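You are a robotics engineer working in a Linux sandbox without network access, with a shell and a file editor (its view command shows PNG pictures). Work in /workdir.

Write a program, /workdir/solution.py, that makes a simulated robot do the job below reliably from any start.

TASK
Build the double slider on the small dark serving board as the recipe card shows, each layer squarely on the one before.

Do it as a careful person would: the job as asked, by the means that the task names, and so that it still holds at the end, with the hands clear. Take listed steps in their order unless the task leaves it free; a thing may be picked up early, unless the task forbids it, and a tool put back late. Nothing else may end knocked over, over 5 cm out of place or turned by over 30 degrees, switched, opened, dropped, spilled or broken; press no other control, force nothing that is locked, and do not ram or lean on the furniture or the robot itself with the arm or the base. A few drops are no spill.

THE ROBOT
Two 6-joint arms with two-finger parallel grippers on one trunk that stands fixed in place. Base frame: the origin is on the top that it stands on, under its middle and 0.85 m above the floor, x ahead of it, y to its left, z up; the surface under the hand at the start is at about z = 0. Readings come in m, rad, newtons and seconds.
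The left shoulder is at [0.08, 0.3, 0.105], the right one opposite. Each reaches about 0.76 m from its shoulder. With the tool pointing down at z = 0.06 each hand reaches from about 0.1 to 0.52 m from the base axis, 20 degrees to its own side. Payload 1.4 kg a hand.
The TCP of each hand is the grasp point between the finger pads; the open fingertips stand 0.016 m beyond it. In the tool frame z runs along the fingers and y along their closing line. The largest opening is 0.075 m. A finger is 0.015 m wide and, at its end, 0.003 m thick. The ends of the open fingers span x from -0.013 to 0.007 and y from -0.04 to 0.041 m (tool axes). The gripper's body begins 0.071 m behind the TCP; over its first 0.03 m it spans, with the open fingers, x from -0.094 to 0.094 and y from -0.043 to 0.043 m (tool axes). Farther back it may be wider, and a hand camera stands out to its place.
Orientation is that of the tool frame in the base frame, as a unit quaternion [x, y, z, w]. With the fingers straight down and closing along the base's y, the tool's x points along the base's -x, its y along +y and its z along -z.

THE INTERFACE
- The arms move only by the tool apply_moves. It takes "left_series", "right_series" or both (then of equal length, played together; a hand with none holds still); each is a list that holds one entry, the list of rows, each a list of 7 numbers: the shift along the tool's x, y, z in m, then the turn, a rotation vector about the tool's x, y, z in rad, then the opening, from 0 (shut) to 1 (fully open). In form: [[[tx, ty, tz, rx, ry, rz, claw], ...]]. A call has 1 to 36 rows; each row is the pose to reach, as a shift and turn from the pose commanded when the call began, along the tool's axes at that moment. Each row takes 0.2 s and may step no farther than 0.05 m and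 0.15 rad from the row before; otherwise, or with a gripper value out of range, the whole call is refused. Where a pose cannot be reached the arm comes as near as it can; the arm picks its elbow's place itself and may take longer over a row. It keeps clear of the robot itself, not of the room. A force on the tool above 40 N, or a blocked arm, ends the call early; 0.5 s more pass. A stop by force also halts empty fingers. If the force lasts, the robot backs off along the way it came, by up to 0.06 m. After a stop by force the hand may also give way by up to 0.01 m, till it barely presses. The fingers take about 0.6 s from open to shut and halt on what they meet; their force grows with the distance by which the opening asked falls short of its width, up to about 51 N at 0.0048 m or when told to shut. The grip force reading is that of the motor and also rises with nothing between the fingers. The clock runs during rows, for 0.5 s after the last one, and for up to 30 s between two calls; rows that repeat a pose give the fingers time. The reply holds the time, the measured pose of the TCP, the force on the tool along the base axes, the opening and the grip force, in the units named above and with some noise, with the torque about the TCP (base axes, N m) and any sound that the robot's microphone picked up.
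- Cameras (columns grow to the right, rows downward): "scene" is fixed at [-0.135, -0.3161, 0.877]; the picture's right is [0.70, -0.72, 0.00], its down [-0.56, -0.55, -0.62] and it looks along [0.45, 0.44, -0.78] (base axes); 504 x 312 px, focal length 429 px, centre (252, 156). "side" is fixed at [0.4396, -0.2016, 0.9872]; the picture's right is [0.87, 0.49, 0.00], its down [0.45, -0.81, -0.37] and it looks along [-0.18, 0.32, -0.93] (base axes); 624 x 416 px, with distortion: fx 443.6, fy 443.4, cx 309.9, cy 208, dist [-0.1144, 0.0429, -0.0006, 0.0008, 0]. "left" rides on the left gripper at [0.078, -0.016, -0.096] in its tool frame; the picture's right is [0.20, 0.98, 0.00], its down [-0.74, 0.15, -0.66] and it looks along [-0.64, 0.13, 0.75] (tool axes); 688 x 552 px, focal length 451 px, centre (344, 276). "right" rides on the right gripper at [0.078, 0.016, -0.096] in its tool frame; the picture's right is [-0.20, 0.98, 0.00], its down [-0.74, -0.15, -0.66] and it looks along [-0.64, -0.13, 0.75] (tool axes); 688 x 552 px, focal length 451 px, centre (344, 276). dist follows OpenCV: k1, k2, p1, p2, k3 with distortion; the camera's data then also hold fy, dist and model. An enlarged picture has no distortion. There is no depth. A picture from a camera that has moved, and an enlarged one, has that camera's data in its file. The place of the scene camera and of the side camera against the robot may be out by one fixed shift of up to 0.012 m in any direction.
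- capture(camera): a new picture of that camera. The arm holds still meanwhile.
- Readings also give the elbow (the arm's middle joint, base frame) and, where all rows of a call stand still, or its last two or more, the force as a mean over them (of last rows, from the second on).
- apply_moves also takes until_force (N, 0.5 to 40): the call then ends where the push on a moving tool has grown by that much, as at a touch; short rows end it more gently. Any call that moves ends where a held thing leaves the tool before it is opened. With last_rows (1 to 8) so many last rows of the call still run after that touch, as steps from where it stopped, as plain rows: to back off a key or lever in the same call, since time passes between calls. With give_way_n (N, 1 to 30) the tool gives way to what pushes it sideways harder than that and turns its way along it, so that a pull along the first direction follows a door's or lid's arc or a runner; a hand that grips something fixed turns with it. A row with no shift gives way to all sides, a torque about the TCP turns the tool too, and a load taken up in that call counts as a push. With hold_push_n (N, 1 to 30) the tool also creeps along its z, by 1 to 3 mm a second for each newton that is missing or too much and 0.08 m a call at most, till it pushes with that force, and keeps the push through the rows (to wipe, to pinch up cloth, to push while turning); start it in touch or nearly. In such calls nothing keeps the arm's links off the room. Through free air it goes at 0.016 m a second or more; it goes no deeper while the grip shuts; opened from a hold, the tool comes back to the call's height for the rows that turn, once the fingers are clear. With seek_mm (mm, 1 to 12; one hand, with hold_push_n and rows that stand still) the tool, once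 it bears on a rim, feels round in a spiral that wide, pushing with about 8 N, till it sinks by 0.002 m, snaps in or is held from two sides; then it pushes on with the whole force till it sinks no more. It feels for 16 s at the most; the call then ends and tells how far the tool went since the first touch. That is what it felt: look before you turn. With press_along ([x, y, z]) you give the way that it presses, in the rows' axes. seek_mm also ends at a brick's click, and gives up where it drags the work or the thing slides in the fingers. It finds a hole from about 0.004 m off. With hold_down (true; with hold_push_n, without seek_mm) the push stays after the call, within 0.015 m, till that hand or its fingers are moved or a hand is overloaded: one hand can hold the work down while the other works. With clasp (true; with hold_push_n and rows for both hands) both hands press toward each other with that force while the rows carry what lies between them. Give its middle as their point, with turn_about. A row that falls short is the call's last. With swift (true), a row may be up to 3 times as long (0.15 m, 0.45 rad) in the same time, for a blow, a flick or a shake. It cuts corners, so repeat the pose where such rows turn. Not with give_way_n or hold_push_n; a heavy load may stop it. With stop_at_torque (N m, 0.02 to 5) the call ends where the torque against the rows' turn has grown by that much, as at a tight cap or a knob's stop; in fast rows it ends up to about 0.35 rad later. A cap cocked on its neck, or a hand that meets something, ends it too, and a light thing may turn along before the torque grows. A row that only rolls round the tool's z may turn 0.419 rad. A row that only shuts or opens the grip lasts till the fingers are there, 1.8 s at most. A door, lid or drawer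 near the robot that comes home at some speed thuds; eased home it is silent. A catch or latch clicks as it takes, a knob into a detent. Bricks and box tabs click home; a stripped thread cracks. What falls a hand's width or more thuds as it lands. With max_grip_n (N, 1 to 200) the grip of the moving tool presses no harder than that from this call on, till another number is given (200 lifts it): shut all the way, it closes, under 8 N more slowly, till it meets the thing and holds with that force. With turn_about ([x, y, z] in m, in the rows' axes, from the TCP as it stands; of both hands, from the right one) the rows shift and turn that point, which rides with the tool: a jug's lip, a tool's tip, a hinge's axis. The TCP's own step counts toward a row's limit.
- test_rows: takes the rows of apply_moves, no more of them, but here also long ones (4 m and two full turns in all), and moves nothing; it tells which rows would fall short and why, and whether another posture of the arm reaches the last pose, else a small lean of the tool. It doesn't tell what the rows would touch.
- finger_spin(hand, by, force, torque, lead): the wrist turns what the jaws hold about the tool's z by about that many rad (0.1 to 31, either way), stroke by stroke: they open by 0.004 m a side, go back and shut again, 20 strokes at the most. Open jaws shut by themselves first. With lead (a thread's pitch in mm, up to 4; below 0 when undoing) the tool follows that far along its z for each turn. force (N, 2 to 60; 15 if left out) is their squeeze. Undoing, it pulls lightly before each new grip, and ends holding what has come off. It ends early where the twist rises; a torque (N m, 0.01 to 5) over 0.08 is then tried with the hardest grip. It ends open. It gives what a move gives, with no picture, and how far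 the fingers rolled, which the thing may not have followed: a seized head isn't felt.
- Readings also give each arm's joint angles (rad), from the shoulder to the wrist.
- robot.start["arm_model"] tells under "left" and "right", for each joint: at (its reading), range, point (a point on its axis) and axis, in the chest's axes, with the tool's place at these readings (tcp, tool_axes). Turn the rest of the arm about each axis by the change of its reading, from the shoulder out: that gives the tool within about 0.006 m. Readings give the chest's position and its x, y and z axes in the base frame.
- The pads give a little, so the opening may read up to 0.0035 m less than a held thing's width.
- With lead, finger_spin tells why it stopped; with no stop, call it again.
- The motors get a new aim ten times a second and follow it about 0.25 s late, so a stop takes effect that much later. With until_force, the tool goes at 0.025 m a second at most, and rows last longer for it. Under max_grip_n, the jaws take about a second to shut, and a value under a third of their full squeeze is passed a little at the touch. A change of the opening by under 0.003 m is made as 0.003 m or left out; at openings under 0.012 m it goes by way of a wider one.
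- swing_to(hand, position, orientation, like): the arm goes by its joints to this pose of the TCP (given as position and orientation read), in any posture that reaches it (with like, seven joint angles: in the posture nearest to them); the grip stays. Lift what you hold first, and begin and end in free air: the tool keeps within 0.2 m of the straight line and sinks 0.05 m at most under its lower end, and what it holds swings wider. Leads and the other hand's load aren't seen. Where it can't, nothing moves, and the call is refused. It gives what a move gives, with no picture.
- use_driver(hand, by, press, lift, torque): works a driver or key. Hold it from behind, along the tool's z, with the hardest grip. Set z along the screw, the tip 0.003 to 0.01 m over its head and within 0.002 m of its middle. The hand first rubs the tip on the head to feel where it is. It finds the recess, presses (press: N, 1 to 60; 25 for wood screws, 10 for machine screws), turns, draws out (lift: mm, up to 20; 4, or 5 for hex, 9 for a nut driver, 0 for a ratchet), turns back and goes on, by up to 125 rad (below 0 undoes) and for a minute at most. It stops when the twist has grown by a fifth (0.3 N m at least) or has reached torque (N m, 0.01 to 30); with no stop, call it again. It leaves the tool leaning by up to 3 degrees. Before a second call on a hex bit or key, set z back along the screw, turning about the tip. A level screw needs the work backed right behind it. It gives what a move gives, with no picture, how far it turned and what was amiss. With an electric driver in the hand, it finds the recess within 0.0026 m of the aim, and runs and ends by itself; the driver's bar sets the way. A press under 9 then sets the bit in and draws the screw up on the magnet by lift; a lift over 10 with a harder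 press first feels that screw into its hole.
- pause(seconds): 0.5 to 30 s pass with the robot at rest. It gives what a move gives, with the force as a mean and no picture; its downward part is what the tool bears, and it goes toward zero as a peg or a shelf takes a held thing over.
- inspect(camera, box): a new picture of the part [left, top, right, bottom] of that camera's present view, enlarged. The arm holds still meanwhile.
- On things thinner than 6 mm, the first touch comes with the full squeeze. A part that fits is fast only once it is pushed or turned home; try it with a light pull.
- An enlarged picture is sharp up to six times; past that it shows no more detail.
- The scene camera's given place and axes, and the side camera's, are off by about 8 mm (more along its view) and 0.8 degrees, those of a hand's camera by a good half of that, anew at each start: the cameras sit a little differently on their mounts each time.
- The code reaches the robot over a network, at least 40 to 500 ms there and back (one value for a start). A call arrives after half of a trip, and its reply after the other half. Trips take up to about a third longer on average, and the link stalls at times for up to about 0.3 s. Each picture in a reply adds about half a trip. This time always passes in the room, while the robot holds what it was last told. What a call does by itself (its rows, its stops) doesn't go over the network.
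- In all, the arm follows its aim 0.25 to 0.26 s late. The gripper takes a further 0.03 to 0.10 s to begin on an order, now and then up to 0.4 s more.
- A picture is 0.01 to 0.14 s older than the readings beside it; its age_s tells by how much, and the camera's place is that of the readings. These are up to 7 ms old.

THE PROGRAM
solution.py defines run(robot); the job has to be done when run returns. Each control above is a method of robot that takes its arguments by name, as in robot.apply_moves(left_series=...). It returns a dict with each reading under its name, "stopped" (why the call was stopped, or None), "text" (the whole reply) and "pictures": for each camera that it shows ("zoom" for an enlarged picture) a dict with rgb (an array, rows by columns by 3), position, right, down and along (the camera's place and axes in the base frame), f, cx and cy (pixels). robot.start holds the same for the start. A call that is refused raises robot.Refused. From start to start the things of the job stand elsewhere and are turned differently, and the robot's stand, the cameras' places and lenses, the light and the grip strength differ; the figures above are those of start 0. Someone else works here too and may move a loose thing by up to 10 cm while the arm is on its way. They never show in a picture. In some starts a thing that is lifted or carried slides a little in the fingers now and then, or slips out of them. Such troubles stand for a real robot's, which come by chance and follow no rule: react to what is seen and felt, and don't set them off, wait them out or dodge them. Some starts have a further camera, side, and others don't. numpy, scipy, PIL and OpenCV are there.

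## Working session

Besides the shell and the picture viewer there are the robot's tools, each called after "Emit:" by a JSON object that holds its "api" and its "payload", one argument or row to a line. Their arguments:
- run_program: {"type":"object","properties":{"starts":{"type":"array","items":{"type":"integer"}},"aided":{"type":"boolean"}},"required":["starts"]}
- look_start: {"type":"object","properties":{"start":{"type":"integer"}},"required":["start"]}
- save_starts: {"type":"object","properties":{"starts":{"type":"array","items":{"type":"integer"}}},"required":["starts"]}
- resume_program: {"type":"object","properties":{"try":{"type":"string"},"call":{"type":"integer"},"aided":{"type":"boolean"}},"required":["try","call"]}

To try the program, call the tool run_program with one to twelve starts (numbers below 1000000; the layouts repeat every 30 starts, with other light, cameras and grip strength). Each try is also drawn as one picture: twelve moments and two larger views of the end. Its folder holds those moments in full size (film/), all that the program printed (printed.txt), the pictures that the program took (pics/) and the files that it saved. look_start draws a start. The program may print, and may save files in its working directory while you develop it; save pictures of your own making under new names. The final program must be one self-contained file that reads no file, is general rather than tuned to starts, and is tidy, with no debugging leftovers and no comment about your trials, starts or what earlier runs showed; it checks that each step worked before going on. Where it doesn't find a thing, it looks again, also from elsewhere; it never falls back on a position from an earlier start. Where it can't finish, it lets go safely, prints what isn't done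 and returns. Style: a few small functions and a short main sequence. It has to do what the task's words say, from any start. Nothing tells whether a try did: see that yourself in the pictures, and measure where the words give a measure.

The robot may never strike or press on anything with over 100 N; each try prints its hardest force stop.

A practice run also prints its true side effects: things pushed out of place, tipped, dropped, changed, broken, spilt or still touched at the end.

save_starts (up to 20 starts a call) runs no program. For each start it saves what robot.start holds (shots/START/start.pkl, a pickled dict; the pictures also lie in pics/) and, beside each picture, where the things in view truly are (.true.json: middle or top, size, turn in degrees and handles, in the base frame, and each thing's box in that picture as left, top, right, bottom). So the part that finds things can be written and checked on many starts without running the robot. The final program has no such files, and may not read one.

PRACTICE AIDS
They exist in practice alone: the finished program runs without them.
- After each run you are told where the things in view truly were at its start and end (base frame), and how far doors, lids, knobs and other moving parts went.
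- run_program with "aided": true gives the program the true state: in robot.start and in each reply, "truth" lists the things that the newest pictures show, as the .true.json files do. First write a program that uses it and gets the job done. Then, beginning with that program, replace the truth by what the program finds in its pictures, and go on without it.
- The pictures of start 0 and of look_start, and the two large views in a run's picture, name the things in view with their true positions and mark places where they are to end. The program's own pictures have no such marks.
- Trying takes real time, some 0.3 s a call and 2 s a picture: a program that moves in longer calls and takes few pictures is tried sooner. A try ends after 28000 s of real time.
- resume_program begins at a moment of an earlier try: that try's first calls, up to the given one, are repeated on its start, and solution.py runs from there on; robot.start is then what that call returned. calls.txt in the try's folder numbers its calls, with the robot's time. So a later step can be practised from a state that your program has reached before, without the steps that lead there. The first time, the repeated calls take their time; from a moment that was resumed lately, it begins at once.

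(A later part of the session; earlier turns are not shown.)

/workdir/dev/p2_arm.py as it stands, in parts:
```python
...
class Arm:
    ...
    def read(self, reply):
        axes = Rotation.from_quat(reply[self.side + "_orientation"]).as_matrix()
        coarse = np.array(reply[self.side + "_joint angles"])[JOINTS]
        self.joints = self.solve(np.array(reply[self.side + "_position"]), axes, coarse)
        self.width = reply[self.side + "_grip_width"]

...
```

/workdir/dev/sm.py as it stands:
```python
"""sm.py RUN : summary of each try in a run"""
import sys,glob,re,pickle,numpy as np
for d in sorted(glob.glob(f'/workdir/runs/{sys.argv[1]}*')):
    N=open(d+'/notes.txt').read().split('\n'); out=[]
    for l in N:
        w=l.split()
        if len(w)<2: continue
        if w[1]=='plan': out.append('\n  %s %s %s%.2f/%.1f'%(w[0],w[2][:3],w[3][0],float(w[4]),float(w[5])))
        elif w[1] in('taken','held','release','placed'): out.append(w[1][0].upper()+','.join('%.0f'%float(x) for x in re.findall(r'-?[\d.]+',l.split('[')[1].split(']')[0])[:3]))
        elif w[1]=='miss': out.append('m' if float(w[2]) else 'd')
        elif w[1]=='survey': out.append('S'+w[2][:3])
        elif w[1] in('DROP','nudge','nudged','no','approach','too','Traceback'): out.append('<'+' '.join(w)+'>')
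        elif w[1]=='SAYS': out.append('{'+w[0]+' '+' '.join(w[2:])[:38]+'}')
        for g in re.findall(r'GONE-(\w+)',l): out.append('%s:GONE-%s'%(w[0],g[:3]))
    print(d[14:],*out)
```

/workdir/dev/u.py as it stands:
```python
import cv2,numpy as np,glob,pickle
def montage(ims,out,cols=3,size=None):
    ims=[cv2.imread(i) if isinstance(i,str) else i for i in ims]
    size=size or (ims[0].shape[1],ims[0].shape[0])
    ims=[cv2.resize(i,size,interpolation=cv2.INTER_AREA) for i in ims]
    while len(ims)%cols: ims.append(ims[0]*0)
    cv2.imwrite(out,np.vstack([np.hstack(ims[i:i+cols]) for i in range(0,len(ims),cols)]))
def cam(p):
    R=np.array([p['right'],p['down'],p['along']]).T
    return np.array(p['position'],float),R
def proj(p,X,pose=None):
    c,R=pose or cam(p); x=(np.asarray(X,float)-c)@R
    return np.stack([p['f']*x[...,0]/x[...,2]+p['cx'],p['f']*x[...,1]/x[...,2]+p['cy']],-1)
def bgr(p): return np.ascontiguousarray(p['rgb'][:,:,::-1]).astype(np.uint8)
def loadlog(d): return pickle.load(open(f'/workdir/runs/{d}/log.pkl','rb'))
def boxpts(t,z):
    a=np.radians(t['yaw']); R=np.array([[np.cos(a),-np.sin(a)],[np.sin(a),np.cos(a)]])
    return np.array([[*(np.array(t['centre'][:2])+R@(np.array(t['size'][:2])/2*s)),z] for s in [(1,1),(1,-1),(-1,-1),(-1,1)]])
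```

```bash
cd /workdir/dev; cat p3_see.py; cat sm.sh; cat sh.py; ls ../runs/049_start75 ../runs/049_start75/*/ | head -50
```

```text
# ---------------------------------------------------------------- pictures

# the side view of a finger in the tool's axes; y counts outward from its inner face
FINGER = np.array([(-.0432, 0, -.035), (-.0263, 0, -.01), (-.0065, 0, .016), (.0055, 0, .016),
                   (.0055, .0028, .016), (.006, .0058, -.004), (.0072, .0094, -.02), (.007, .0184, -.04)])
FINGER_ROOT = np.array([(.012, 0, -.065), (.012, .04, -.06), (-.05, 0, -.06)])
GRIPPER_ROW = 455
CAMERA_MOUNT = {"left": ((.0783, -.0164, -.0967), (-.5999, -.4882, 1.3035)),
                "right": ((.0782, .0162, -.0961), (-.515, -.6331, 1.6895))}
CELL = .002
TABLE = np.stack(np.meshgrid(np.arange(-.06, .68, CELL), np.arange(-.6, .6, CELL), indexing="ij"), -1)


def ramp(value, low, high):
    return np.clip((value - low) / (high - low), 0, 1)


def smooth(image, sigma):
    return cv2.GaussianBlur(image, (0, 0), sigma)


def sample(image, pixels, border=cv2.BORDER_REPLICATE):
    pixels = np.clip(pixels, -1e4, 1e4).astype(np.float32)
    return cv2.remap(image, pixels[..., 0], pixels[..., 1], cv2.INTER_LINEAR, borderMode=border)


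def blank_out(mask, pixels, margin):
    hull = cv2.convexHull(np.clip(pixels, -1e4, 1e4).astype(np.int32))
    cv2.fillConvexPoly(mask, hull, 0)
    cv2.polylines(mask, [hull], True, 0, 2 * margin)


def given_camera(picture):
    axes = np.transpose([picture[key] for key in ("right", "down", "along")])
    return np.array(picture["position"]), Rotation.from_matrix(axes).as_matrix()


class View:
    """A picture with its camera. Hue and chroma come from channel ratios, which shade hardly changes."""

    def __init__(self, picture, hand=None):
        self.rgb, self.hand, self.given = smooth(picture["rgb"].astype(np.float32), .8), hand, given_camera(picture)
        self.focal = np.array([picture["f"], picture.get("fy", picture["f"])])
        self.centre = np.array([picture["cx"], picture["cy"]]) - .5
        self.distortion, self.reach = picture.get("dist"), .46 if hand else 3
        log = np.log(self.rgb + 8)
        red, yellow = log[..., 0] - log[..., 1], log[..., 1] - log[..., 2]
        grey = (np.hypot(red, yellow) < .25) & (np.abs(self.rgb.max(-1) - 145) < 100)
        if grey.mean() > .02:
            red, yellow = red - np.median(red[grey]), yellow - np.median(yellow[grey])
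        self.hue, self.chroma, self.light = np.degrees(np.arctan2(yellow, red)), np.hypot(red, yellow), log.mean(-1)
        self.free = np.pad(np.ones(np.subtract(self.light.shape, 8), np.uint8), 4)
        self.off_board, self.maps = np.ones_like(self.free), {}

    def camera(self, mean=None):
        if not self.hand:
            return self.given
        (tcp, axes), (offset, turned) = self.hand.arm.tool(mean), self.hand.mount
        return tcp + axes @ offset, axes @ turned

    def project(self, points, camera):
        local = (points - camera[0]) @ camera[1]
        ray = local[..., :2] / np.maximum(local[..., 2:], 1e-3)
        if self.distortion is not None:
            square = np.minimum(np.square(ray).sum(-1, keepdims=True), 1.5)
            ray = ray * (1 + self.distortion[0] * square + self.distortion[1] * square ** 2)
        return ray * self.focal + self.centre

    def speckle(self):
        xx, yy, xy = (cv2.Sobel(smooth(np.log(self.rgb.mean(-1) + 20), 3), -1, *order)
                      for order in ((2, 0), (0, 2), (1, 1)))
        return ramp(smooth(np.abs(np.abs(xx + yy) / 2 - np.hypot((xx - yy) / 2, xy)), 4), .0014, .0028)

    def within(self, first, last, low, high):
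        if (first, last) not in self.maps:
            self.maps[first, last] = ramp(np.minimum(self.hue - first, last - self.hue), -5, 5) \
                * ramp(self.chroma, .6 * low, 1.4 * low) * ramp(self.chroma, 1.15 * high, .85 * high)
        return self.maps[first, last]

    def likeness(self, name):
        """How much each pixel looks like the thing. On the board only its speckle tells a patty."""
        if name not in self.maps:
            if name == "tray":
                self.maps[name] = .9 * self.light - self.chroma
            elif name == "speckle":
                self.maps[name] = self.speckle()
            else:
                self.maps[name] = self.within(*KINDS[name].colours[0])
        if name == "patty" and not self.off_board.all():
            return self.maps[name] * np.maximum(self.off_board, self.likeness("speckle"))
        return self.maps[name]


class HandCamera:
    """A hand camera. It learns where it sits from the outlines of the fingers in its first pictures."""

    def __init__(self, arm):
        self.arm, self.finger_views = arm, []
        offset, turned = CAMERA_MOUNT[arm.side]
        self.nominal = self.mount = np.array(offset), Rotation.from_rotvec(turned).as_matrix()
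        self.last_place, axes, _ = arm.chain(arm.joints)
        position, given_axes = given_camera(arm.robot.start["pictures"][arm.side])
        self.tool_in_camera = (self.last_place - position) @ given_axes, given_axes.T @ axes

    def capture(self, empty):
        arm = self.arm
        view = View(arm.robot.capture(camera=arm.side)["pictures"][arm.side], self)
        place = view.given[0] + view.given[1] @ self.tool_in_camera[0]
        arm.joints = arm.solve(place, view.given[1] @ self.tool_in_camera[1], arm.joints)
        share = min(1, .3 + np.linalg.norm(place - self.last_place) / .15)
        arm.blur(.004 * share, .0012 * share)
        self.last_place = place
        if empty and len(self.finger_views) < 5:
            self.finger_views.append((view, arm.width))
            before, self.mount = self.mount, self.find_mount()
            arm.blur(0, np.linalg.norm(self.mount[0] - before[0]))
        finger = np.vstack([FINGER, FINGER_ROOT]) + [0, arm.width / 2, 0]
        for side in (1, -1):
            blank_out(view.free, view.project(finger * [1, side, 1], self.mount), 6)
        view.free[GRIPPER_ROW:] = 0
        return view

    def find_mount(self):
        offset, turned = self.nominal
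        along = np.tile(np.diff(FINGER, axis=0), (6, 1))
        edge = np.tile(FINGER[:-1], (6, 1)) + along * np.linspace(.1, .9, 6).repeat(len(FINGER) - 1)[:, None]
        for span, count, blur in ((.013, 27, 2.), (.0015, 13, 1.), (.0003, 7, .8)):
            steps = np.linspace(-span, span, count)
            trials, score = offset + np.stack(np.meshgrid(steps, steps, steps), -1).reshape(-1, 1, 3), 0
            for (view, width), side in product(self.finger_views, ([1, 1, 1], [1, -1, 1])):
                image = smooth(np.sqrt(view.rgb + 4), blur)
                points, ahead = ((p + [0, width / 2, 0]) * side for p in (edge, edge + .01 * along))
                normal = (view.project(ahead, self.nominal) - view.project(points, self.nominal))[:, ::-1]
                normal *= [blur, -blur] / np.linalg.norm(normal, axis=1)[:, None]
                pixels = view.project(points, (trials, turned))
                contrast = np.abs(sample(image, pixels + normal) - sample(image, pixels - normal)).mean(-1)
                score = score + np.tanh(contrast / .7).sum(1)
            offset = trials[np.argmax(score), 0]
        return offset, turned


def silhouette(view, thing, camera):
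    """Evenly spaced points of the thing's outline in the view: own axes, pixels and outward normals."""
    origin, axes = thing.frame()
    points = SURFACE[thing.name]
    pixels = view.project(origin + points @ axes.T, camera)
    hull = cv2.convexHull(pixels.astype(np.float32), returnPoints=False)[:, 0]
    hull = np.r_[hull, hull[0]]
    length = np.r_[0, np.cumsum(np.linalg.norm(np.diff(pixels[hull], axis=0), axis=1))]
    stops = np.linspace(0, length[-1], int(np.clip(length[-1] / 7, 24, 160)), endpoint=False)
    points = thing.deformed(np.stack([np.interp(stops, length, points[hull, k]) for k in range(3)], 1))
    pixels = view.project(origin + points @ axes.T, camera)
    tangent = np.roll(pixels, -1, 0) - np.roll(pixels, 1, 0)
    return points, pixels, tangent[:, ::-1] * [1, -1] / (np.linalg.norm(tangent, axis=1)[:, None] + 1e-9)


def in_front(view, thing, camera):
    origin, axes = thing.frame()
    depth = (origin + SURFACE[thing.name] @ axes.T - camera[0]) @ camera[1][:, 2]
    return depth.min() > .02 and np.linalg.norm(origin - camera[0]) < view.reach


def find_edges(view, name, pixels, normals, reach):
    """Searches along each normal for the place where the thing's colour ends."""
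    steps = np.arange(-reach - 4, reach + 5)
    lines = pixels[:, None] + normals[:, None] * steps[:, None]
    rgb, like = sample(view.rgb, lines), sample(view.likeness(name), lines)
    for fringe in KINDS[name].colours[1:]:
        telling = sample(view.off_board | (name == "tomato"), lines)
        like = np.maximum(like, sample(view.within(*fringe), lines) * telling)
    if name == "board":
        like = like * (.7 + .3 * ramp(sample(view.chroma, lines), .2, .42))
    drop = np.clip((like[:, :-8] + like[:, 1:-7] - like[:, 7:-1] - like[:, 8:]) / 2, 0, 1)
    slope = np.linalg.norm(rgb[:, 2:] - rgb[:, :-2], axis=-1)
    if name == "board":  # its mirror image in the glossy table fades out without a sharp edge
        drop *= ramp(slope[:, 3:-3] / (rgb[:, 4:-4].mean(-1) + 8), .04, .14)
    rows, best = np.arange(len(rgb)), np.argmax(drop * np.sqrt(slope[:, 3:-3]), axis=1)
    before, peak, after = (slope[rows, best + k] for k in (2, 3, 4))
    fine = np.clip(.5 * (before - after) / np.minimum(before - 2 * peak + after, -1e-6), -1, 1)
    return drop[rows, best] > .3, steps[best + 4] + fine


Trace = namedtuple("Trace", "thing points pixels normals noise shown")
# the share of the visible outline that has an edge, and the share of the outline that is visible
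Support = namedtuple("Support", "fit cover", defaults=(0, 0))


def trace(view, things, wanted, reach):
    """The edges found around the visible part of each wanted thing's outline."""
    camera, free, traces = view.camera(), view.free.copy(), []
    outlines = {thing: silhouette(view, thing, camera) for thing in things if in_front(view, thing, camera)}
    for thing in sorted(outlines, key=lambda t: (not t.squeezed_to, t.name == "tray", -t.top - .003 * bool(t.grips))):
        (points, pixels, normals), clear = outlines[thing], free.copy()
        for other in outlines:
            if other is not thing and other.name == LOOKS_LIKE.get(thing.name):
                blank_out(clear, outlines[other][1], 6)
        shown = sample(clear, pixels[None], cv2.BORDER_CONSTANT)[0] > 0
        blank_out(free, pixels, 6)
        if thing in wanted and shown.sum() >= 8:
            noise = max(1., thing.roughness() * view.focal[0] / np.linalg.norm(thing.position - camera[0]))
            found, gap = find_edges(view, thing.name, pixels[shown], normals[shown], max(reach, int(1.5 * noise)))
            edges = pixels[shown] + normals[shown] * gap[:, None]
            traces.append(Trace(thing, points[shown][found], edges[found], normals[shown][found], noise, shown))
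    return traces


def misfits(view, traces, mean):
    camera, gaps = view.camera(mean), []
    for t in traces:
        origin, axes = t.thing.frame(mean)
        gaps.append(((view.project(origin + t.points @ axes.T, camera) - t.pixels) * t.normals).sum(1))
    return gaps


def align(view, belief, things, wanted):
    """Fits the arm's errors and the wanted things' places to the picture; gives each thing's Support."""
    prior, weight = belief.mean.copy(), np.linalg.inv(belief.cov)
    for reach in (36, 24, 14, 9, 7):
        traces = trace(view, things, wanted, reach)
        if not traces:
            belief.mean = prior
            return {}
        owners = {view.hand.arm} | {owner for t in traces for owner in (t.thing, t.thing.carrier) if owner}
        noise = np.concatenate([np.full(len(t.points), t.noise) for t in traces])
        gaps = np.concatenate(misfits(view, traces, belief.mean))
        jacobian, step = np.zeros((len(gaps), len(prior))), np.zeros(len(prior))
        for k in np.concatenate([np.r_[owner.slot] for owner in owners]):
            nudged = belief.mean + 1e-6 * (np.arange(len(prior)) == k)
            jacobian[:, k] = (np.concatenate(misfits(view, traces, nudged)) - gaps) / 1e-6
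        for scale in (reach / 2, reach / 4, reach / 7):
            trust = 1 / (1 + np.square((gaps + jacobian @ step) / np.maximum(scale, noise))) / np.square(2.5 * noise)
            hessian = weight + jacobian.T @ (jacobian * trust[:, None])
            step = -np.linalg.solve(hessian, weight @ (belief.mean - prior) + jacobian.T @ (trust * gaps))
        belief.mean = belief.mean + step
    belief.cov = np.linalg.inv(hessian)
    return {t.thing: Support((np.abs(gaps) < 1.2 + 1.5 * t.noise).sum() / t.shown.sum(), t.shown.mean())
            for t, gaps in zip(traces, misfits(view, traces, belief.mean))}


def ribbing(view, tray):
    """How clearly the tray shows ribs that run along its length."""
    origin, axes = tray.frame()
    steps = np.arange(-.07, .07, .001)
    plane = np.stack(np.meshgrid(steps, steps, [TRAY_RIBS], indexing="ij"), -1)[:, :, 0]
    pixels = view.project(origin + plane @ axes.T, view.camera())
    bare = cv2.erode(sample(view.free * (view.chroma < .35), pixels, cv2.BORDER_CONSTANT), np.ones((7, 7)))
    across, along = (np.sum(np.abs(slope) * bare) for slope in np.gradient(sample(view.light, pixels)))
    return ramp((across - along) / (bare.sum() + 300), .02, .045)


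def filling(view, thing):
    """The share of the thing's outline that is filled with its colour."""
    pixels = silhouette(view, thing, view.camera())[1]
    inside = pixels.mean(0) + np.array([.3, .55, .8])[:, None, None] * (pixels - pixels.mean(0))
    free = sample(view.free, inside, cv2.BORDER_CONSTANT)
    return (sample(view.likeness(thing.name), inside) * free).sum() / max(free.sum(), 1)


def has_moved(view, thing, support):
    """Whether the thing should be plain to see, but its outline or its colour is not there."""
    if support.cover < .35 or np.linalg.norm(thing.position - view.camera()[0]) > .3:
        return False
    return support.fit < .4 or thing.creased and filling(view, thing) < .7


Candidate = namedtuple("Candidate", "score name position yaw")


def candidates(view, name, height, free):
    """Places at that height where the picture, seen from above, has the thing's colour in its shape."""
    camera, rise = view.camera(), HEIGHT[name] * (.5 if name == "crown" else .8)
    near = np.abs(TABLE - camera[0][:2]) < view.reach
    plane = TABLE[near[:, 0, 0]][:, near[0, :, 1]]
    plane = np.dstack([plane, np.full(plane.shape[:2], height + rise)])
    pixels = view.project(plane, camera)
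    valid = sample(free.astype(np.float32), pixels, cv2.BORDER_CONSTANT)
    valid *= np.linalg.norm(plane - camera[0], axis=-1) < view.reach
    like = sample(smooth(view.likeness(name), 1), pixels) * valid
    span = int(np.hypot(*HALF[name][:2]) / CELL) + 8
    cells = np.stack(np.meshgrid(*[np.arange(-span, span + 1) * CELL] * 2, [0], indexing="ij"), -1)[:, :, 0]
    found = []
    for yaw in np.radians(np.arange(0, {"tray": 180, "board": 90, "cheddar": 90, "lettuce": 90}.get(name, 1), 9)):
        distance, means, cover = distance_outside(name, cells @ turn(yaw)), [], 1
        for band in ((distance > -.03) & (distance < -.001), (distance > .003) & (distance < .012)):
            seen, total = (cv2.filter2D(image, -1, band / band.sum(), borderType=0) for image in (valid, like))
            means, cover = means + [total / (seen + .01)], np.minimum(cover, seen)
        score = (means[0] - means[1]) * ramp(cover, .1, .7)
        peaks = np.argwhere((score > .35) & (score == cv2.dilate(score, np.ones((21, 21)))))
        found += [Candidate(score[i, j], name, plane[i, j] - [0, 0, rise], yaw) for i, j in peaks]
    return found


def distinct(found, spacing):
    """The best candidates, without those that repeat a better one."""
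    kept = []
    for new in sorted(found, key=lambda c: -c.score):
        if not any(np.linalg.norm(new.position - old.position) < spacing
                   and (new.name != "tray" or np.cos(2 * (new.yaw - old.yaw)) > -.7) for old in kept):
            kept.append(new)
    return kept


python3 sm.py $1 | sed -E 's/<([0-9]+) DROP (...)[a-z]* ([0-9.]{3,5})[^>]*>/*\2\3/g; s/<([0-9]+) nudge \[([^]]*)\][^>]*>/\1:N(\2)/g; s/<([0-9]+) nudged \[([^]]*)\]>/->(\2)/g; s/approach broken/AB/g; s/ at a distance//g; s/\{[0-9]+ stopped in row [0-9]+ \([a-z]+ hand\): the held?\}/{left}/g'
import sys
from u import *
d=sorted(glob.glob(f'/workdir/runs/{sys.argv[1]}*'))[-1]
lo,hi=[int(a) for a in sys.argv[2].split(':')]
f=[x for x in sorted(glob.glob(d+'/dbg/*.jpg')) if lo<=int(x[-7:-4])<=hi]
cols=int(sys.argv[3]) if len(sys.argv)>3 else 4; W=int(sys.argv[4]) if len(sys.argv)>4 else 1600
ims=[]
for x in f:
    im=cv2.imread(x)[:400]; cv2.putText(im,x[-7:-4],(5,390),0,1,(0,255,255),2); ims.append(im)
w=W//cols; montage(ims,'/workdir/dev/m.png',cols,(w,int(w*400/688)))
../runs/049_start75:
calls.txt
dbg
film
film.png
log.pkl
notes.txt
pics
printed.txt
solution.py

../runs/049_start75/dbg/:
005.jpg
009.jpg
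012.jpg
016.jpg
019.jpg
021.jpg
025.jpg
029.jpg
033.jpg
035.jpg
038.jpg
041.jpg
044.jpg
050.jpg
053.jpg
057.jpg
059.jpg
063.jpg
069.jpg
071.jpg
076.jpg
079.jpg
081.jpg
083.jpg
087.jpg
090.jpg
097.jpg
099.jpg
104.jpg
107.jpg
111.jpg
113.jpg
116.jpg
125.jpg
127.jpg
131.jpg
134.jpg
138.jpg
```

```bash
cd /workdir/dev; sh sm.sh 049_start75; cat ../runs/049_start75/printed.txt | tail -5; grep -v '^ *[0-9]* *    ' ../runs/049_start75/notes.txt | head -150 | cut -c1-170
```

```text
049_start75 Shee 
  5 hee r0.00/0.2 m d T1,0,-3 H-1,-0,-3 m m m m d d R-2,-0,-2 P0,-0,20 Slet 
  50 let l0.15/-1.4 m m d T0,-0,-0 H0,-0,-0 71:GONE-let <71 AB> Slet 
  76 let l0.15/-1.4 m m d d T-0,-0,0 H-0,-0,-0 99:GONE-let <99 AB> Slet 
  104 let l0.15/-1.4 m m d T2,-0,-0 {left} H2,-0,0 m m d d R2,-0,-0 143:GONE-let P12,-15,36 143:N( 11. -14.6) 146:GONE-let 149:GONE-let m 153:GONE-let m 157:GONE-let d 163:GONE-let ->(42. -5.5) 
  163 let r0.15/-0.7 167:GONE-let <167 AB> Slet 169:N(32.3 2.7) 172:GONE-let <172 AB> Slet 174:N(32.2 3.2) 177:GONE-let <177 AB> Slet 179:N(32.3 2.9) 182:GONE-let <182 AB> Slet 184:N(33.4 3.1) 187:GONE-let <187 AB> Slet 189:N(32.4 3.1) 192:GONE-let <192 AB> Slet 194:N(33. 2.4) 197:GONE-let <197 AB> Slet 199:N(31.9 3.1) 202:GONE-let <202 AB>
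Not done: the lettuce will not sit squarely on the stack. Still to be stacked: lettuce, tomato, patty, cheddar, patty, cheddar, crown.
2 survey heel [ 216. -214.    4.]
5   look r boa 0.92/0.43 hee 1.00/1.00 pat 1.00/1.00 cro 1.00/1.00 pat 1.00/0.59 tra 0.87/0.86
5 plan heel right 0 0.2094 0.02409
9   look r cro 1.00/0.59 boa 0.42/0.35 hee 1.00/1.00 pat 1.00/0.73 pat 0.97/1.00 tra 0.99/0.70
12   look r cro 1.00/0.47 boa 0.36/0.29 hee 1.00/1.00 pat 0.96/0.81 pat 1.00/0.82 tra 0.94/0.39
12   miss 0.0237 [0.6 1.  0.6]
16   look r cro 1.00/0.36 boa 0.06/0.16 hee 0.99/0.95 pat 1.00/0.48 pat 1.00/0.66 tra 0.78/0.34
16   miss 0 [-0.2 -0.1 -0.9]
16 arrived [-0.1 -0.2 -0.9]
17 taken [ 0.7  0.  -3.2 -0. ] 0.0502 0
19   look r hee 1.00/0.71 cro 1.00/0.18 boa 0.40/0.28 pat 0.98/1.00 pat 1.00/1.00 tra 0.92/0.63
19 held [-1.3 -0.  -3.   0.8] 0.0502
21   look r hee 1.00/0.72 cro 0.97/0.33 boa 0.96/0.70 tra 1.00/0.06
25   look r hee 1.00/0.73 boa 0.97/0.64
25   miss 0.012 [0.  3.  0.1]
29   look r hee 1.00/0.72 boa 0.99/0.65
29   miss 0.012 [-3.  -0.7 -5.7]
33   look r hee 1.00/0.71 boa 0.95/0.59
33   miss 0.012 [ 1.9 -2.4  1.4]
35   look r hee 1.00/0.71 boa 0.97/0.62
35   miss 0.012 [ 0.  -2.4  0.2]
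38   look r hee 1.00/0.71 boa 1.00/0.62
38   miss 0 [ 0.5 -2.1  1.5]
41   look r hee 1.00/0.71 boa 0.99/0.62
41   miss 0 [ 0.1 -0.6  0.7]
41 arrived [ 0.4 -0.4  0.7]
41 release [-2.4 -0.  -1.9 15.3] 0.0502 0
44   look r hee 1.00/1.00 cro 1.00/0.18 boa 1.00/0.75
44 placed [  0.3  -0.2  20.  634. ]
44 stacked 0
46 survey lettuce [318. 156.  12.]
50   look l boa 0.46/0.17 let 0.97/1.00 che 1.00/1.00 tom 0.88/1.00 tra 0.75/0.69
50 plan lettuce left 0.15 -1.393 0.1928
53   look l boa 1.00/0.31 tom 0.90/1.00 let 0.82/1.00 che 0.50/0.20 tra 0.89/0.69 che 0.91/1.00
57   look l boa 0.92/0.15 tom 0.83/0.48 let 0.89/1.00 che 0.96/1.00 tra 0.89/0.50
57   miss 0.008603 [-5.2 -3.  -4.4]
59   look l boa 0.88/0.19 tom 0.98/0.55 let 0.93/1.00 che 0.91/1.00 che 0.78/0.14 tra 0.92/0.44
59   miss 0.008603 [-1.6  0.9  0.1]
63   look l boa 1.00/0.15 tom 0.88/0.45 che 0.96/1.00 let 0.93/1.00 tra 0.92/0.44
63   miss 0 [-0.4  1.5  0.2]
63 arrived [ 1.5 -0.1  0.2]
67 taken [ 0.3 -0.  -0.   0. ] 0.0198 1
69   look l let 0.10/0.64 tom 0.97/0.89 che 0.68/0.78 tra 0.93/0.56
69 held [ 0.3 -0.  -0.   3.3] 0.0198
71   look l hee 1.00/0.29 cro 0.62/0.57 boa 0.99/0.75 tra 0.98/0.27 GONE-lettuce 0.00/0.64
71 approach broken at a distance
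74 survey lettuce [331.4 155.7  16. ]
76   look l tom 0.90/1.00 che 0.87/0.76 che 1.00/0.89 tra 1.00/0.53 let 0.85/1.00
76 plan lettuce left 0.15 -1.392 0.1846
79   look l tom 1.00/0.84 boa 0.90/0.28 let 0.48/1.00 che 0.91/1.00 tra 0.95/0.68
81   look l tom 1.00/0.53 boa 0.93/0.18 let 0.47/1.00 che 0.87/1.00 che 0.75/0.13 tra 0.93/0.47
81   miss 0.008603 [-4.1 -0.3 -1.3]
83   look l tom 0.98/0.54 boa 0.87/0.18 let 0.47/1.00 che 0.85/1.00 che 0.89/0.14 tra 0.93/0.44
83   miss 0.008603 [-0.8  0.8 -0.9]
87   look l tom 0.93/0.45 boa 0.93/0.16 let 0.47/1.00 che 0.91/1.00 tra 0.93/0.46
87   miss 0 [-0.5  2.1  0.9]
90   look l tom 0.95/0.41 boa 1.00/0.15 let 0.46/1.00 che 0.85/1.00 tra 0.93/0.46
90   miss 0 [-0.3  0.5 -0.9]
90 arrived [ 0.6  0.1 -0.9]
95 taken [-0.4 -0.   0.   0. ] 0.0158 1
97   look l let 0.18/0.55 tom 0.98/0.91 che 0.84/0.84 tra 0.94/0.55
97 held [-0.4 -0.  -0.   1.5] 0.0158
99   look l hee 1.00/0.19 cro 0.74/0.62 boa 0.97/0.75 tra 1.00/0.28 GONE-lettuce 0.00/0.55
99 approach broken at a distance
102 survey lettuce [335.  153.8  13.3]
104   look l tom 0.96/1.00 che 1.00/0.78 che 1.00/0.70 tra 0.95/0.53 let 1.00/1.00
104 plan lettuce left 0.15 -1.363 0.2275
107   look l hee 0.81/0.84 tom 0.96/0.33 boa 1.00/0.49 let 0.62/1.00 che 1.00/0.53 che 0.80/0.26 tra 0.96/0.34
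111   look l boa 0.96/0.31 let 0.60/1.00 che 1.00/0.46 che 0.89/0.12 tra 0.90/0.12
111   miss 0.008603 [-0.5  1.6 -0.2]
113   look l boa 0.96/0.31 let 0.62/1.00 che 1.00/0.46 che 0.88/0.10 tra 0.90/0.12
113   miss 0.008603 [-1.3  1.1  0.1]
116   look l boa 0.96/0.29 let 0.61/1.00 che 1.00/0.47 tra 0.81/0.13
116   miss 0 [-1.1  0.6  1. ]
116 arrived [0.9 0.9 1. ]
123 taken [ 2.4 -0.  -0.   0. ] 0.0135 1
124 SAYS stopped in row 4 (left hand): the held thing left the tool; the commanded pose is now the measured one
125   look l let 0.11/0.40 che 1.00/0.49 che 0.97/0.42 tra 1.00/0.12
125 held [ 2.4 -0.   0.   4.7] 0.0129
127   look l let 0.08/0.41 cro 0.79/0.58 boa 0.98/0.73 tra 1.00/0.27
131   look l let 0.05/0.43 hee 0.96/0.70 cro 0.83/0.26 boa 0.86/0.54 tra 0.76/0.16
131   miss 0.012 [-0.9  1.  -8.8]
134   look l let 0.18/0.43 hee 1.00/0.77 cro 0.90/0.31 boa 0.89/0.52 tra 0.71/0.17
134   miss 0.012 [0.9 0.3 0.3]
138   look l let 0.40/0.44 hee 1.00/0.64 cro 0.94/0.26 boa 0.92/0.56 tra 0.79/0.15
138   miss 0 [-2.5 -0.6 -4.4]
140   look l let 0.28/0.44 hee 1.00/0.69 cro 0.89/0.26 boa 0.85/0.54 tra 0.88/0.15
140   miss 0 [ 0.5 -0.5 -0.4]
140 arrived [-0.  -0.7 -0.4]
140 release [ 2.4 -0.  -0.  85.6] 0.0129 1
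143   look l hee 0.57/1.00 cro 0.50/0.33 boa 0.85/0.81 tra 0.74/0.12 let 0.53/1.00 GONE-lettuce 0.40/1.00
143 placed [ 11.5 -14.7  35.5 808.3]
143 nudge [ 11.  -14.6] 8.508 0.4026 0.35
146   look l hee 0.52/1.00 cro 0.78/0.10 boa 0.73/0.64 tra 0.60/0.09 let 0.95/1.00 GONE-lettuce 0.32/1.00
149   look l hee 0.66/1.00 boa 0.77/0.48 let 0.51/0.91 GONE-lettuce 0.50/0.90
149   miss 0.02 [-0.5 -2.  -0.5]
153   look l hee 0.69/1.00 boa 0.75/0.47 let 0.50/0.93 GONE-lettuce 0.49/0.91
153   miss 0.02 [-0.4  0.5 -0.9]
157   look l hee 0.70/0.90 boa 0.63/0.38 let 0.75/0.59 GONE-lettuce 0.45/0.79
157   miss 0 [-0.6  1.   0. ]
157 arrived [-0.1  1.2  0. ]
163   look l hee 0.66/1.00 boa 0.72/0.61 let 0.70/1.00 GONE-lettuce 0.57/1.00
163 nudged [42.  -5.5]
163 plan lettuce right 0.15 -0.6585 0.2661
167   look r hee 0.64/1.00 boa 0.96/0.49 tra 0.93/0.09 GONE-lettuce 0.41/1.00
167 approach broken at a distance
167 survey lettuce [437.4 -82.3  35.3]
169   look r hee 0.67/1.00 cro 1.00/1.00 boa 0.68/0.94 pat 0.98/0.76 che 1.00/0.83 tra 1.00/0.23 tra 0.84/0.36 let 0.96/1.00
169 nudge [32.3  2.7] 11.17 -0.1158 0
172   look r hee 0.70/0.91 boa 0.95/0.61 GONE-lettuce 0.37/1.00
172 approach broken at a distance
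172 survey lettuce [427.8 -73.4  35.6]
174   look r hee 0.67/1.00 cro 1.00/1.00 boa 0.76/0.92 pat 1.00/0.92 che 1.00/1.00 tra 1.00/0.24 tra 0.80/0.41 let 1.00/1.00
174 nudge [32.2  3.2] 10.56 -0.1223 0
177   look r hee 0.72/1.00 boa 0.93/0.67 GONE-lettuce 0.36/1.00
177 approach broken at a distance
177 survey lettuce [427.9 -73.1  35.4]
179   look r hee 0.67/1.00 cro 0.98/1.00 boa 0.75/0.92 pat 0.98/0.80 che 1.00/1.00 tra 1.00/0.23 tra 0.80/0.42 let 0.96/1.00
179 nudge [32.3  2.9] 10.8 -0.1209 0
182   look r hee 0.73/1.00 boa 0.94/0.67 GONE-lettuce 0.37/1.00
182 approach broken at a distance
182 survey lettuce [428.2 -73.2  35.4]
184   look r hee 0.67/1.00 cro 0.98/1.00 boa 0.72/0.92 pat 1.00/0.81 che 1.00/1.00 tra 1.00/0.24 tra 0.91/0.40 let 1.00/1.00
184 nudge [33.4  3.1] 11.11 -0.1198 0
187   look r hee 0.72/1.00 boa 0.93/0.66 GONE-lettuce 0.36/1.00
187 approach broken at a distance
187 survey lettuce [429.4 -73.   35.3]
189   look r hee 0.67/1.00 cro 1.00/1.00 boa 0.72/0.92 pat 0.93/0.80 che 1.00/1.00 tra 1.00/0.23 tra 0.96/0.42 let 1.00/1.00
189 nudge [32.4  3.1] 10.64 -0.1225 0
192   look r hee 0.77/1.00 boa 0.92/0.66 GONE-lettuce 0.37/1.00
192 approach broken at a distance
192 survey lettuce [428.5 -72.8  35.4]
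194   look r hee 0.67/1.00 cro 1.00/1.00 boa 0.71/0.92 pat 0.98/0.81 che 1.00/1.00 tra 1.00/0.24 tra 0.96/0.41 let 0.92/1.00
194 nudge [33.   2.4] 6.241 -0.2875 0
197   look r hee 0.80/1.00 cro 0.75/0.07 boa 0.94/0.56 GONE-lettuce 0.35/1.00
197 approach broken at a distance
197 survey lettuce [429.2 -73.6  35.2]
199   look r hee 0.67/1.00 cro 1.00/1.00 boa 0.75/0.92 pat 0.97/0.67 che 1.00/1.00 tra 1.00/0.23 tra 0.96/0.44 let 1.00/1.00
199 nudge [31.9  3.1] 10.56 -0.1192 0
202   look r hee 0.67/1.00 boa 0.95/0.68 GONE-lettuce 0.40/1.00
202 approach broken at a distance
```

View /workdir/runs/049_start75/film.png

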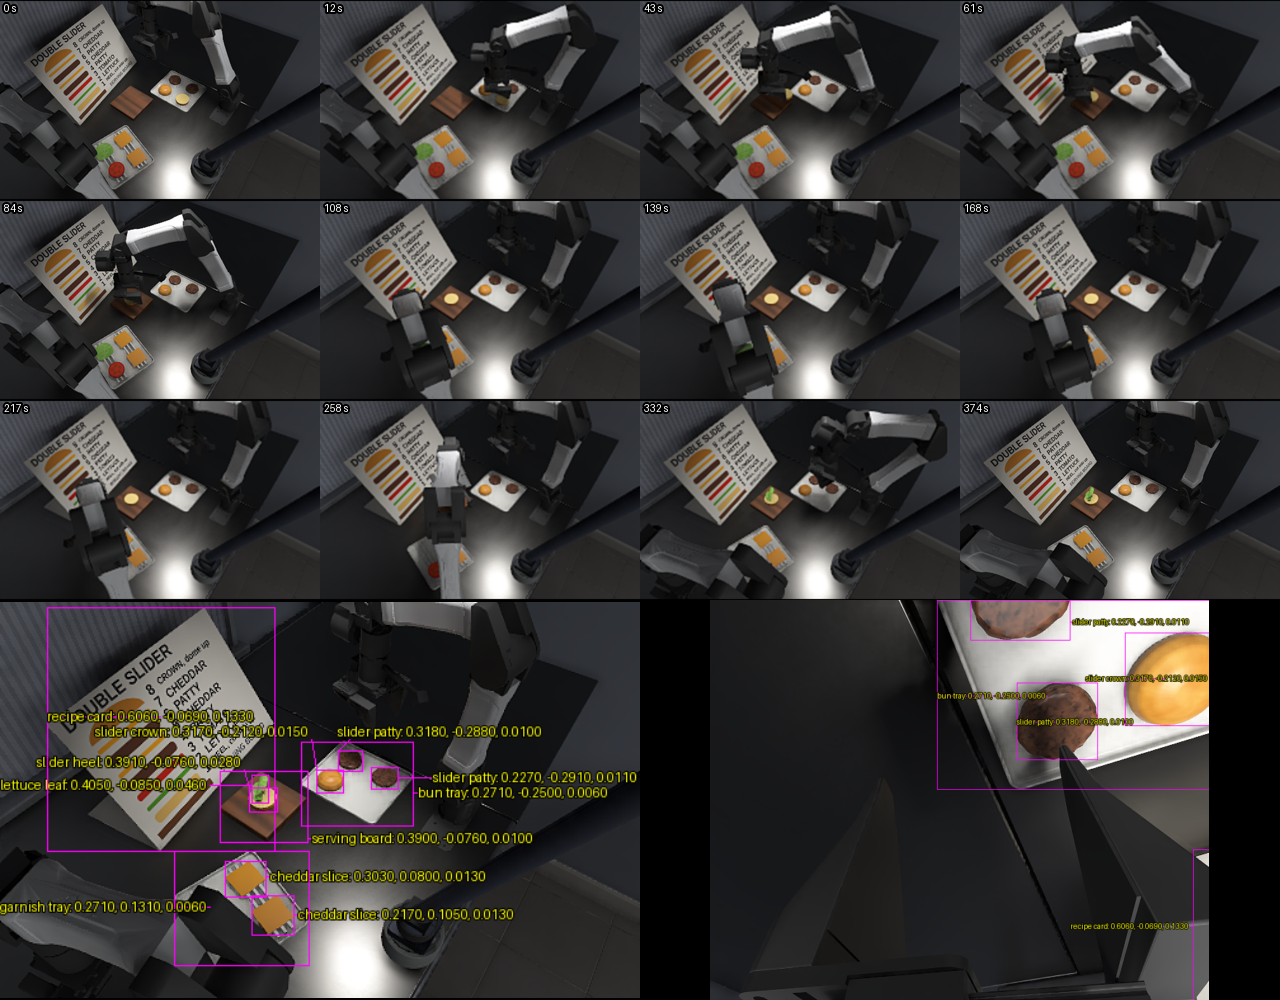

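```bash
cd /workdir/dev; python3 sh.py 049_start75 63:143 5 1900; sed -n 60,145p ../runs/049_start75/calls.txt | cut -c1-130 | head -5; grep -n -E '^(6[3-9]|7[0-6]|9[0-9]|12[0-5]) ' ../runs/049_start75/notes.txt | cut -c1-200
```

```text
60 114.3 s apply_moves
61 115.7 s apply_moves
62 117.2 s apply_moves
63 117.2 s capture
64 119.3 s apply_moves
72:63     fill 0
73:63   look l boa 1.00/0.15 tom 0.88/0.45 che 0.96/1.00 let 0.93/1.00 tra 0.92/0.44
74:63   miss 0 [-0.4  1.5  0.2]
75:63 arrived [ 1.5 -0.1  0.2]
76:66    touch [17.5 16.9 16.7 16.7] 7.1
77:67 taken [ 0.3 -0.  -0.   0. ] 0.0198 1
78:69     fill 0.6287
79:69   look l let 0.10/0.64 tom 0.97/0.89 che 0.68/0.78 tra 0.93/0.56
80:69 held [ 0.3 -0.  -0.   3.3] 0.0198
81:71     fill 0
82:71   look l hee 1.00/0.29 cro 0.62/0.57 boa 0.99/0.75 tra 0.98/0.27 GONE-lettuce 0.00/0.64
83:71 approach broken at a distance
84:74 survey lettuce [331.4 155.7  16. ]
85:76     fill 0
86:76     try lettuce 0.9118085 [328. 158.  12.] 0.85 0.85/1.00
87:76   look l tom 0.90/1.00 che 0.87/0.76 che 1.00/0.89 tra 1.00/0.53 let 0.85/1.00
88:76 plan lettuce left 0.15 -1.392 0.1846
100:90     fill 0
101:90   look l tom 0.95/0.41 boa 1.00/0.15 let 0.46/1.00 che 0.85/1.00 tra 0.93/0.46
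102:90   miss 0 [-0.3  0.5 -0.9]
103:90 arrived [ 0.6  0.1 -0.9]
104:94    touch [16.7 16.  14.4 14.2 14.1] 6.3
105:95 taken [-0.4 -0.   0.   0. ] 0.0158 1
106:97     fill 0.7177
107:97   look l let 0.18/0.55 tom 0.98/0.91 che 0.84/0.84 tra 0.94/0.55
108:97 held [-0.4 -0.  -0.   1.5] 0.0158
109:99     fill 0
110:99   look l hee 1.00/0.19 cro 0.74/0.62 boa 0.97/0.75 tra 1.00/0.28 GONE-lettuce 0.00/0.55
111:99 approach broken at a distance
129:122    touch [17.9 17.5 15.6 14.6 13.7 13.  12.9] 6.2
130:123 taken [ 2.4 -0.  -0.   0. ] 0.0135 1
131:124 SAYS stopped in row 4 (left hand): the held thing left the tool; the commanded pose is now the measured one
132:125     fill 0.786
133:125   look l let 0.11/0.40 che 1.00/0.49 che 0.97/0.42 tra 1.00/0.12
134:125 held [ 2.4 -0.   0.   4.7] 0.0129
```

View /workdir/dev/m.png

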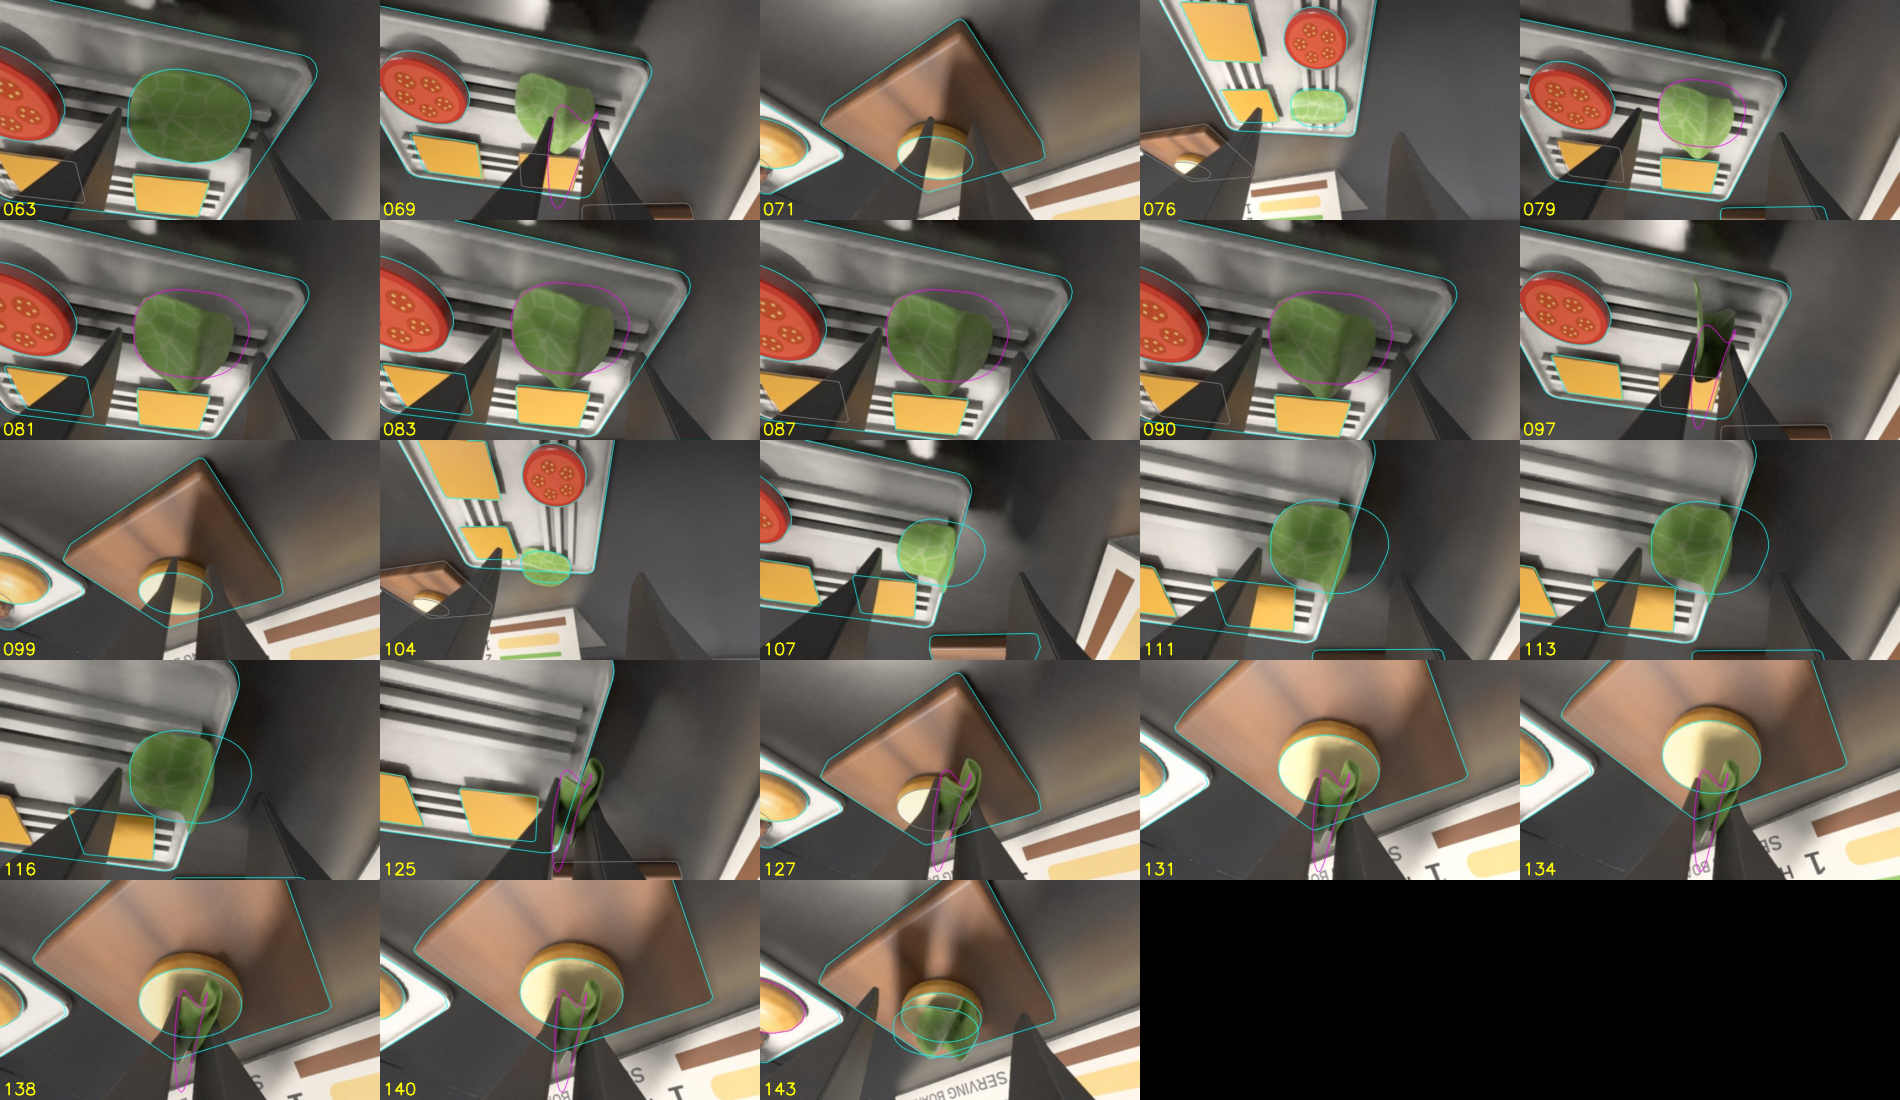

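```bash
cd /workdir/dev; cat dr.py; cat > td.py <<'E'
import glob,re,sys
import numpy as np
rows=[]
for d in sorted(glob.glob('/workdir/runs/0[3-9]*')):
    n=d.split('/')[-1]
    if n[:3] in ('030','031','033'): continue
    try: L=open(d+'/notes.txt').read().split('\n')
    except: continue
    cur=None
    for l in L:
        m=re.match(r'(\d+) plan (\w+) (\w+) (\S+) (\S+)',l)
        if m: plan=m.groups()
        m=re.match(r'(\d+) arrived \[(.*)\]',l)
        if m: arr=m.group(2)
        m=re.match(r'(\d+) +touch \[(.*)\] (\S+)',l)
        if m:
            cur=dict(run=n,call=m.group(1),plan=plan,h=[float(x) for x in m.group(2).split()],f=float(m.group(3)),res='?',arr=arr); rows.append(cur)
        if cur and cur['res']=='?':
            m=re.match(r'(\d+) taken \[(.*)\] (\S+)',l)
            if m: cur['taken']=m.group(2).split()[0]; cur['w']=m.group(3)
            if 'GONE-'+cur['plan'][1] in l: cur['res']='DROP'
            if ' release ' in l: cur['res']='ok'
            if 'too wide' in l: cur['res']='wide'
for name in ('lettuce','cheddar'):
    R=[r for r in rows if r['plan'][1]==name]
    print(name,len(R),'drops',sum(r['res']=='DROP' for r in R))
    ok=np.array([(r['h'][-1],len(r['h']),r['f'],r['h'][0]-r['h'][-1]) for r in R if r['res']=='ok'])
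    print(' ok pct',np.percentile(ok,[0,10,50,90,100],axis=0).round(1).T.tolist())
    for r in R:
        if r['res']!='ok' or r['h'][-1]>15.8 : print('  ',r['run'],r['call'],r['plan'][2][0],r['plan'][3:],r['h'],r['f'],r.get('taken'),r.get('w'),r['res'])
E
python3 td.py
```

```text
import sys
import rp
from rp import *
from multiprocessing import Pool
def one(job):
    run,n,idx=job; V=[]
    old=rp.debug
    rp.debug=lambda w,v,s,g={}:V.__setitem__(slice(0,1),[(v,s)])
    sc=replay(run,n,'/tmp/rp_%s_%d/'%(run,n)); view,sup=V[-1]; f=sc.foods[idx]
    if f in sc.stack: sc.stack.remove(f)
    ax=sc.stack_axis(); out=['%s:%d %s now %s fit %.2f/%.2f fill %.2f lost %d'%(run,n,f.name,((f.position[:2]-ax)*1e3).round(0),*sup.get(f,Support()),filling(view,f),f.lost)]
    f.lost=True
    for c in distinct(candidates(view,f.name,sc.stack_top(),view.free),.03)[:3]:
        if np.linalg.norm(c.position[:2]-ax)>.06: continue
        st=sc.belief.state(); sc.suppose(view,f,c.position,c.yaw); f0=filling(view,f); s=sc.follow(view,[f]).get(f,Support())
        out.append('   cand %.2f %s fill %.2f -> %s fit %.2f/%.2f fill %.2f'%(c.score,((c.position[:2]-ax)*1e3).round(0),f0,((f.position[:2]-ax)*1e3).round(0),*s,filling(view,f))); sc.belief.restore(st); f.lost=True
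    return '\n'.join(out)
jobs=eval(sys.argv[1])
with Pool(2,maxtasksperchild=1) as P:
    for o in P.imap(one,jobs,1): print(o,flush=True)
lettuce 59 drops 9
 ok pct [[2.9, 12.2, 13.4, 14.4, 16.6], [4.0, 4.0, 6.0, 8.0, 8.0], [3.3, 5.0, 6.5, 7.8, 8.6], [1.4, 2.4, 3.6, 5.2, 6.7]]
   036_start39 225 l ('0.15', '-0.955') [17.2, 14.6, 12.6, 12.3, 12.3] 6.4 0.8 0.0182 ?
   036_start39 291 l ('0.15', '-0.9411') [13.3, 11.8, 11.7, 11.6] 11.2 1.6 0.0161 DROP
   037_start45 54 l ('0.25', '-1.403') [18.0, 17.9, 16.8, 16.7, 16.6] 6.3 0.6 0.019 ok
   037_start75 67 l ('0.25', '-1.392') [18.6, 17.7, 17.4, 17.3] 7.0 0.2 0.0182 DROP
   037_start75 91 l ('0.25', '-1.413') [17.8, 15.9, 15.7, 15.2] 4.3 -1.3 0.0165 DROP
   037_start75 114 l ('0.25', '-1.41') [18.0, 16.3, 16.1, 15.2, 14.0, 13.4, 13.2] 5.8 1.4 0.0129 DROP
   037_start75 145 l ('0.25', '-0.2844') [3.2, 2.9, 2.8, 2.7] 6.8 -2. 0.0116 DROP
   037_start75 171 l ('0.25', '0.2765') [3.8, 4.0, 3.9, 3.8] 6.8 -1.7 0.0112 DROP
   048_start75 280 r ('0.15', '0.5061') [40.9, 39.9, 37.9, 37.7, 36.0, 35.2, 34.9, 33.2, 32.4, 31.3, 30.8, 30.6] 5.3 -1.1 0.0168 DROP
   049_start75 66 l ('0.15', '-1.393') [17.5, 16.9, 16.7, 16.7] 7.1 0.3 0.0198 DROP
   049_start75 94 l ('0.15', '-1.392') [16.7, 16.0, 14.4, 14.2, 14.1] 6.3 -0.4 0.0158 DROP
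cheddar 85 drops 11
 ok pct [[11.7, 12.0, 12.9, 13.8, 16.6], [4.0, 5.0, 7.0, 8.0, 9.0], [2.2, 5.3, 6.8, 7.7, 8.6], [2.2, 3.2, 4.6, 5.8, 6.8]]
   036_start42 165 l ('0.15', '-1.152') [18.8, 17.4, 17.0, 16.6] 3.0 -2. 0.0213 ok
   037_start75 333 l ('0.3', '-0.9552') [16.9, 14.9, 14.0, 13.8, 13.6] 8.3 0.2 0.0208 DROP
   037_start75 437 l ('0.35', '-1.037') [18.3, 17.5, 16.1, 14.6, 14.2, 13.2, 13.2, 13.1] 7.4 0.1 0.0215 DROP
   037_start75 465 l ('0.35', '-0.9963') [18.6, 17.0, 15.5, 14.6, 13.3, 13.2, 13.1] 6.7 -2.3 0.0185 DROP
   037_start75 487 l ('0.35', '-0.9637') [17.0, 16.0, 15.2, 13.8, 13.6, 13.5] 6.4 -3.1 0.0155 DROP
   037_start75 531 l ('0.35', '-0.9605') [16.1, 14.6, 14.3, 13.0, 12.9, 12.8] 7.3 -0.5 0.0132 DROP
   037_start75 566 l ('0.35', '-0.9361') [15.7, 15.0, 14.4, 13.4, 13.3, 13.2] 7.4 0.7 0.0135 DROP
   037_start75 588 l ('0.35', '-0.8501') [15.6, 14.8, 14.5, 14.4] 5.5 -1.4 0.0132 DROP
   037_start75 613 l ('0.35', '-0.9278') [15.4, 14.6, 13.2, 13.1, 13.0] 7.2 0.4 0.0129 DROP
   037_start78 191 l ('0.25', '-0.9898') [18.4, 18.0, 16.6, 15.7, 14.3, 13.0, 12.9, 12.9] 6.2 -0.2 0.021 DROP
   037_start78 296 l ('0.3', '-0.8689') [18.6, 17.1, 16.0, 15.1, 13.8, 12.7, 12.6, 12.6] 6.4 0.6 0.022 DROP
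   037_start78 322 l ('0.3', '-0.8629') [17.9, 16.0, 15.3, 14.1, 13.3, 11.8, 11.7, 11.5] 5.9 -0.3 0.0175 DROP
```

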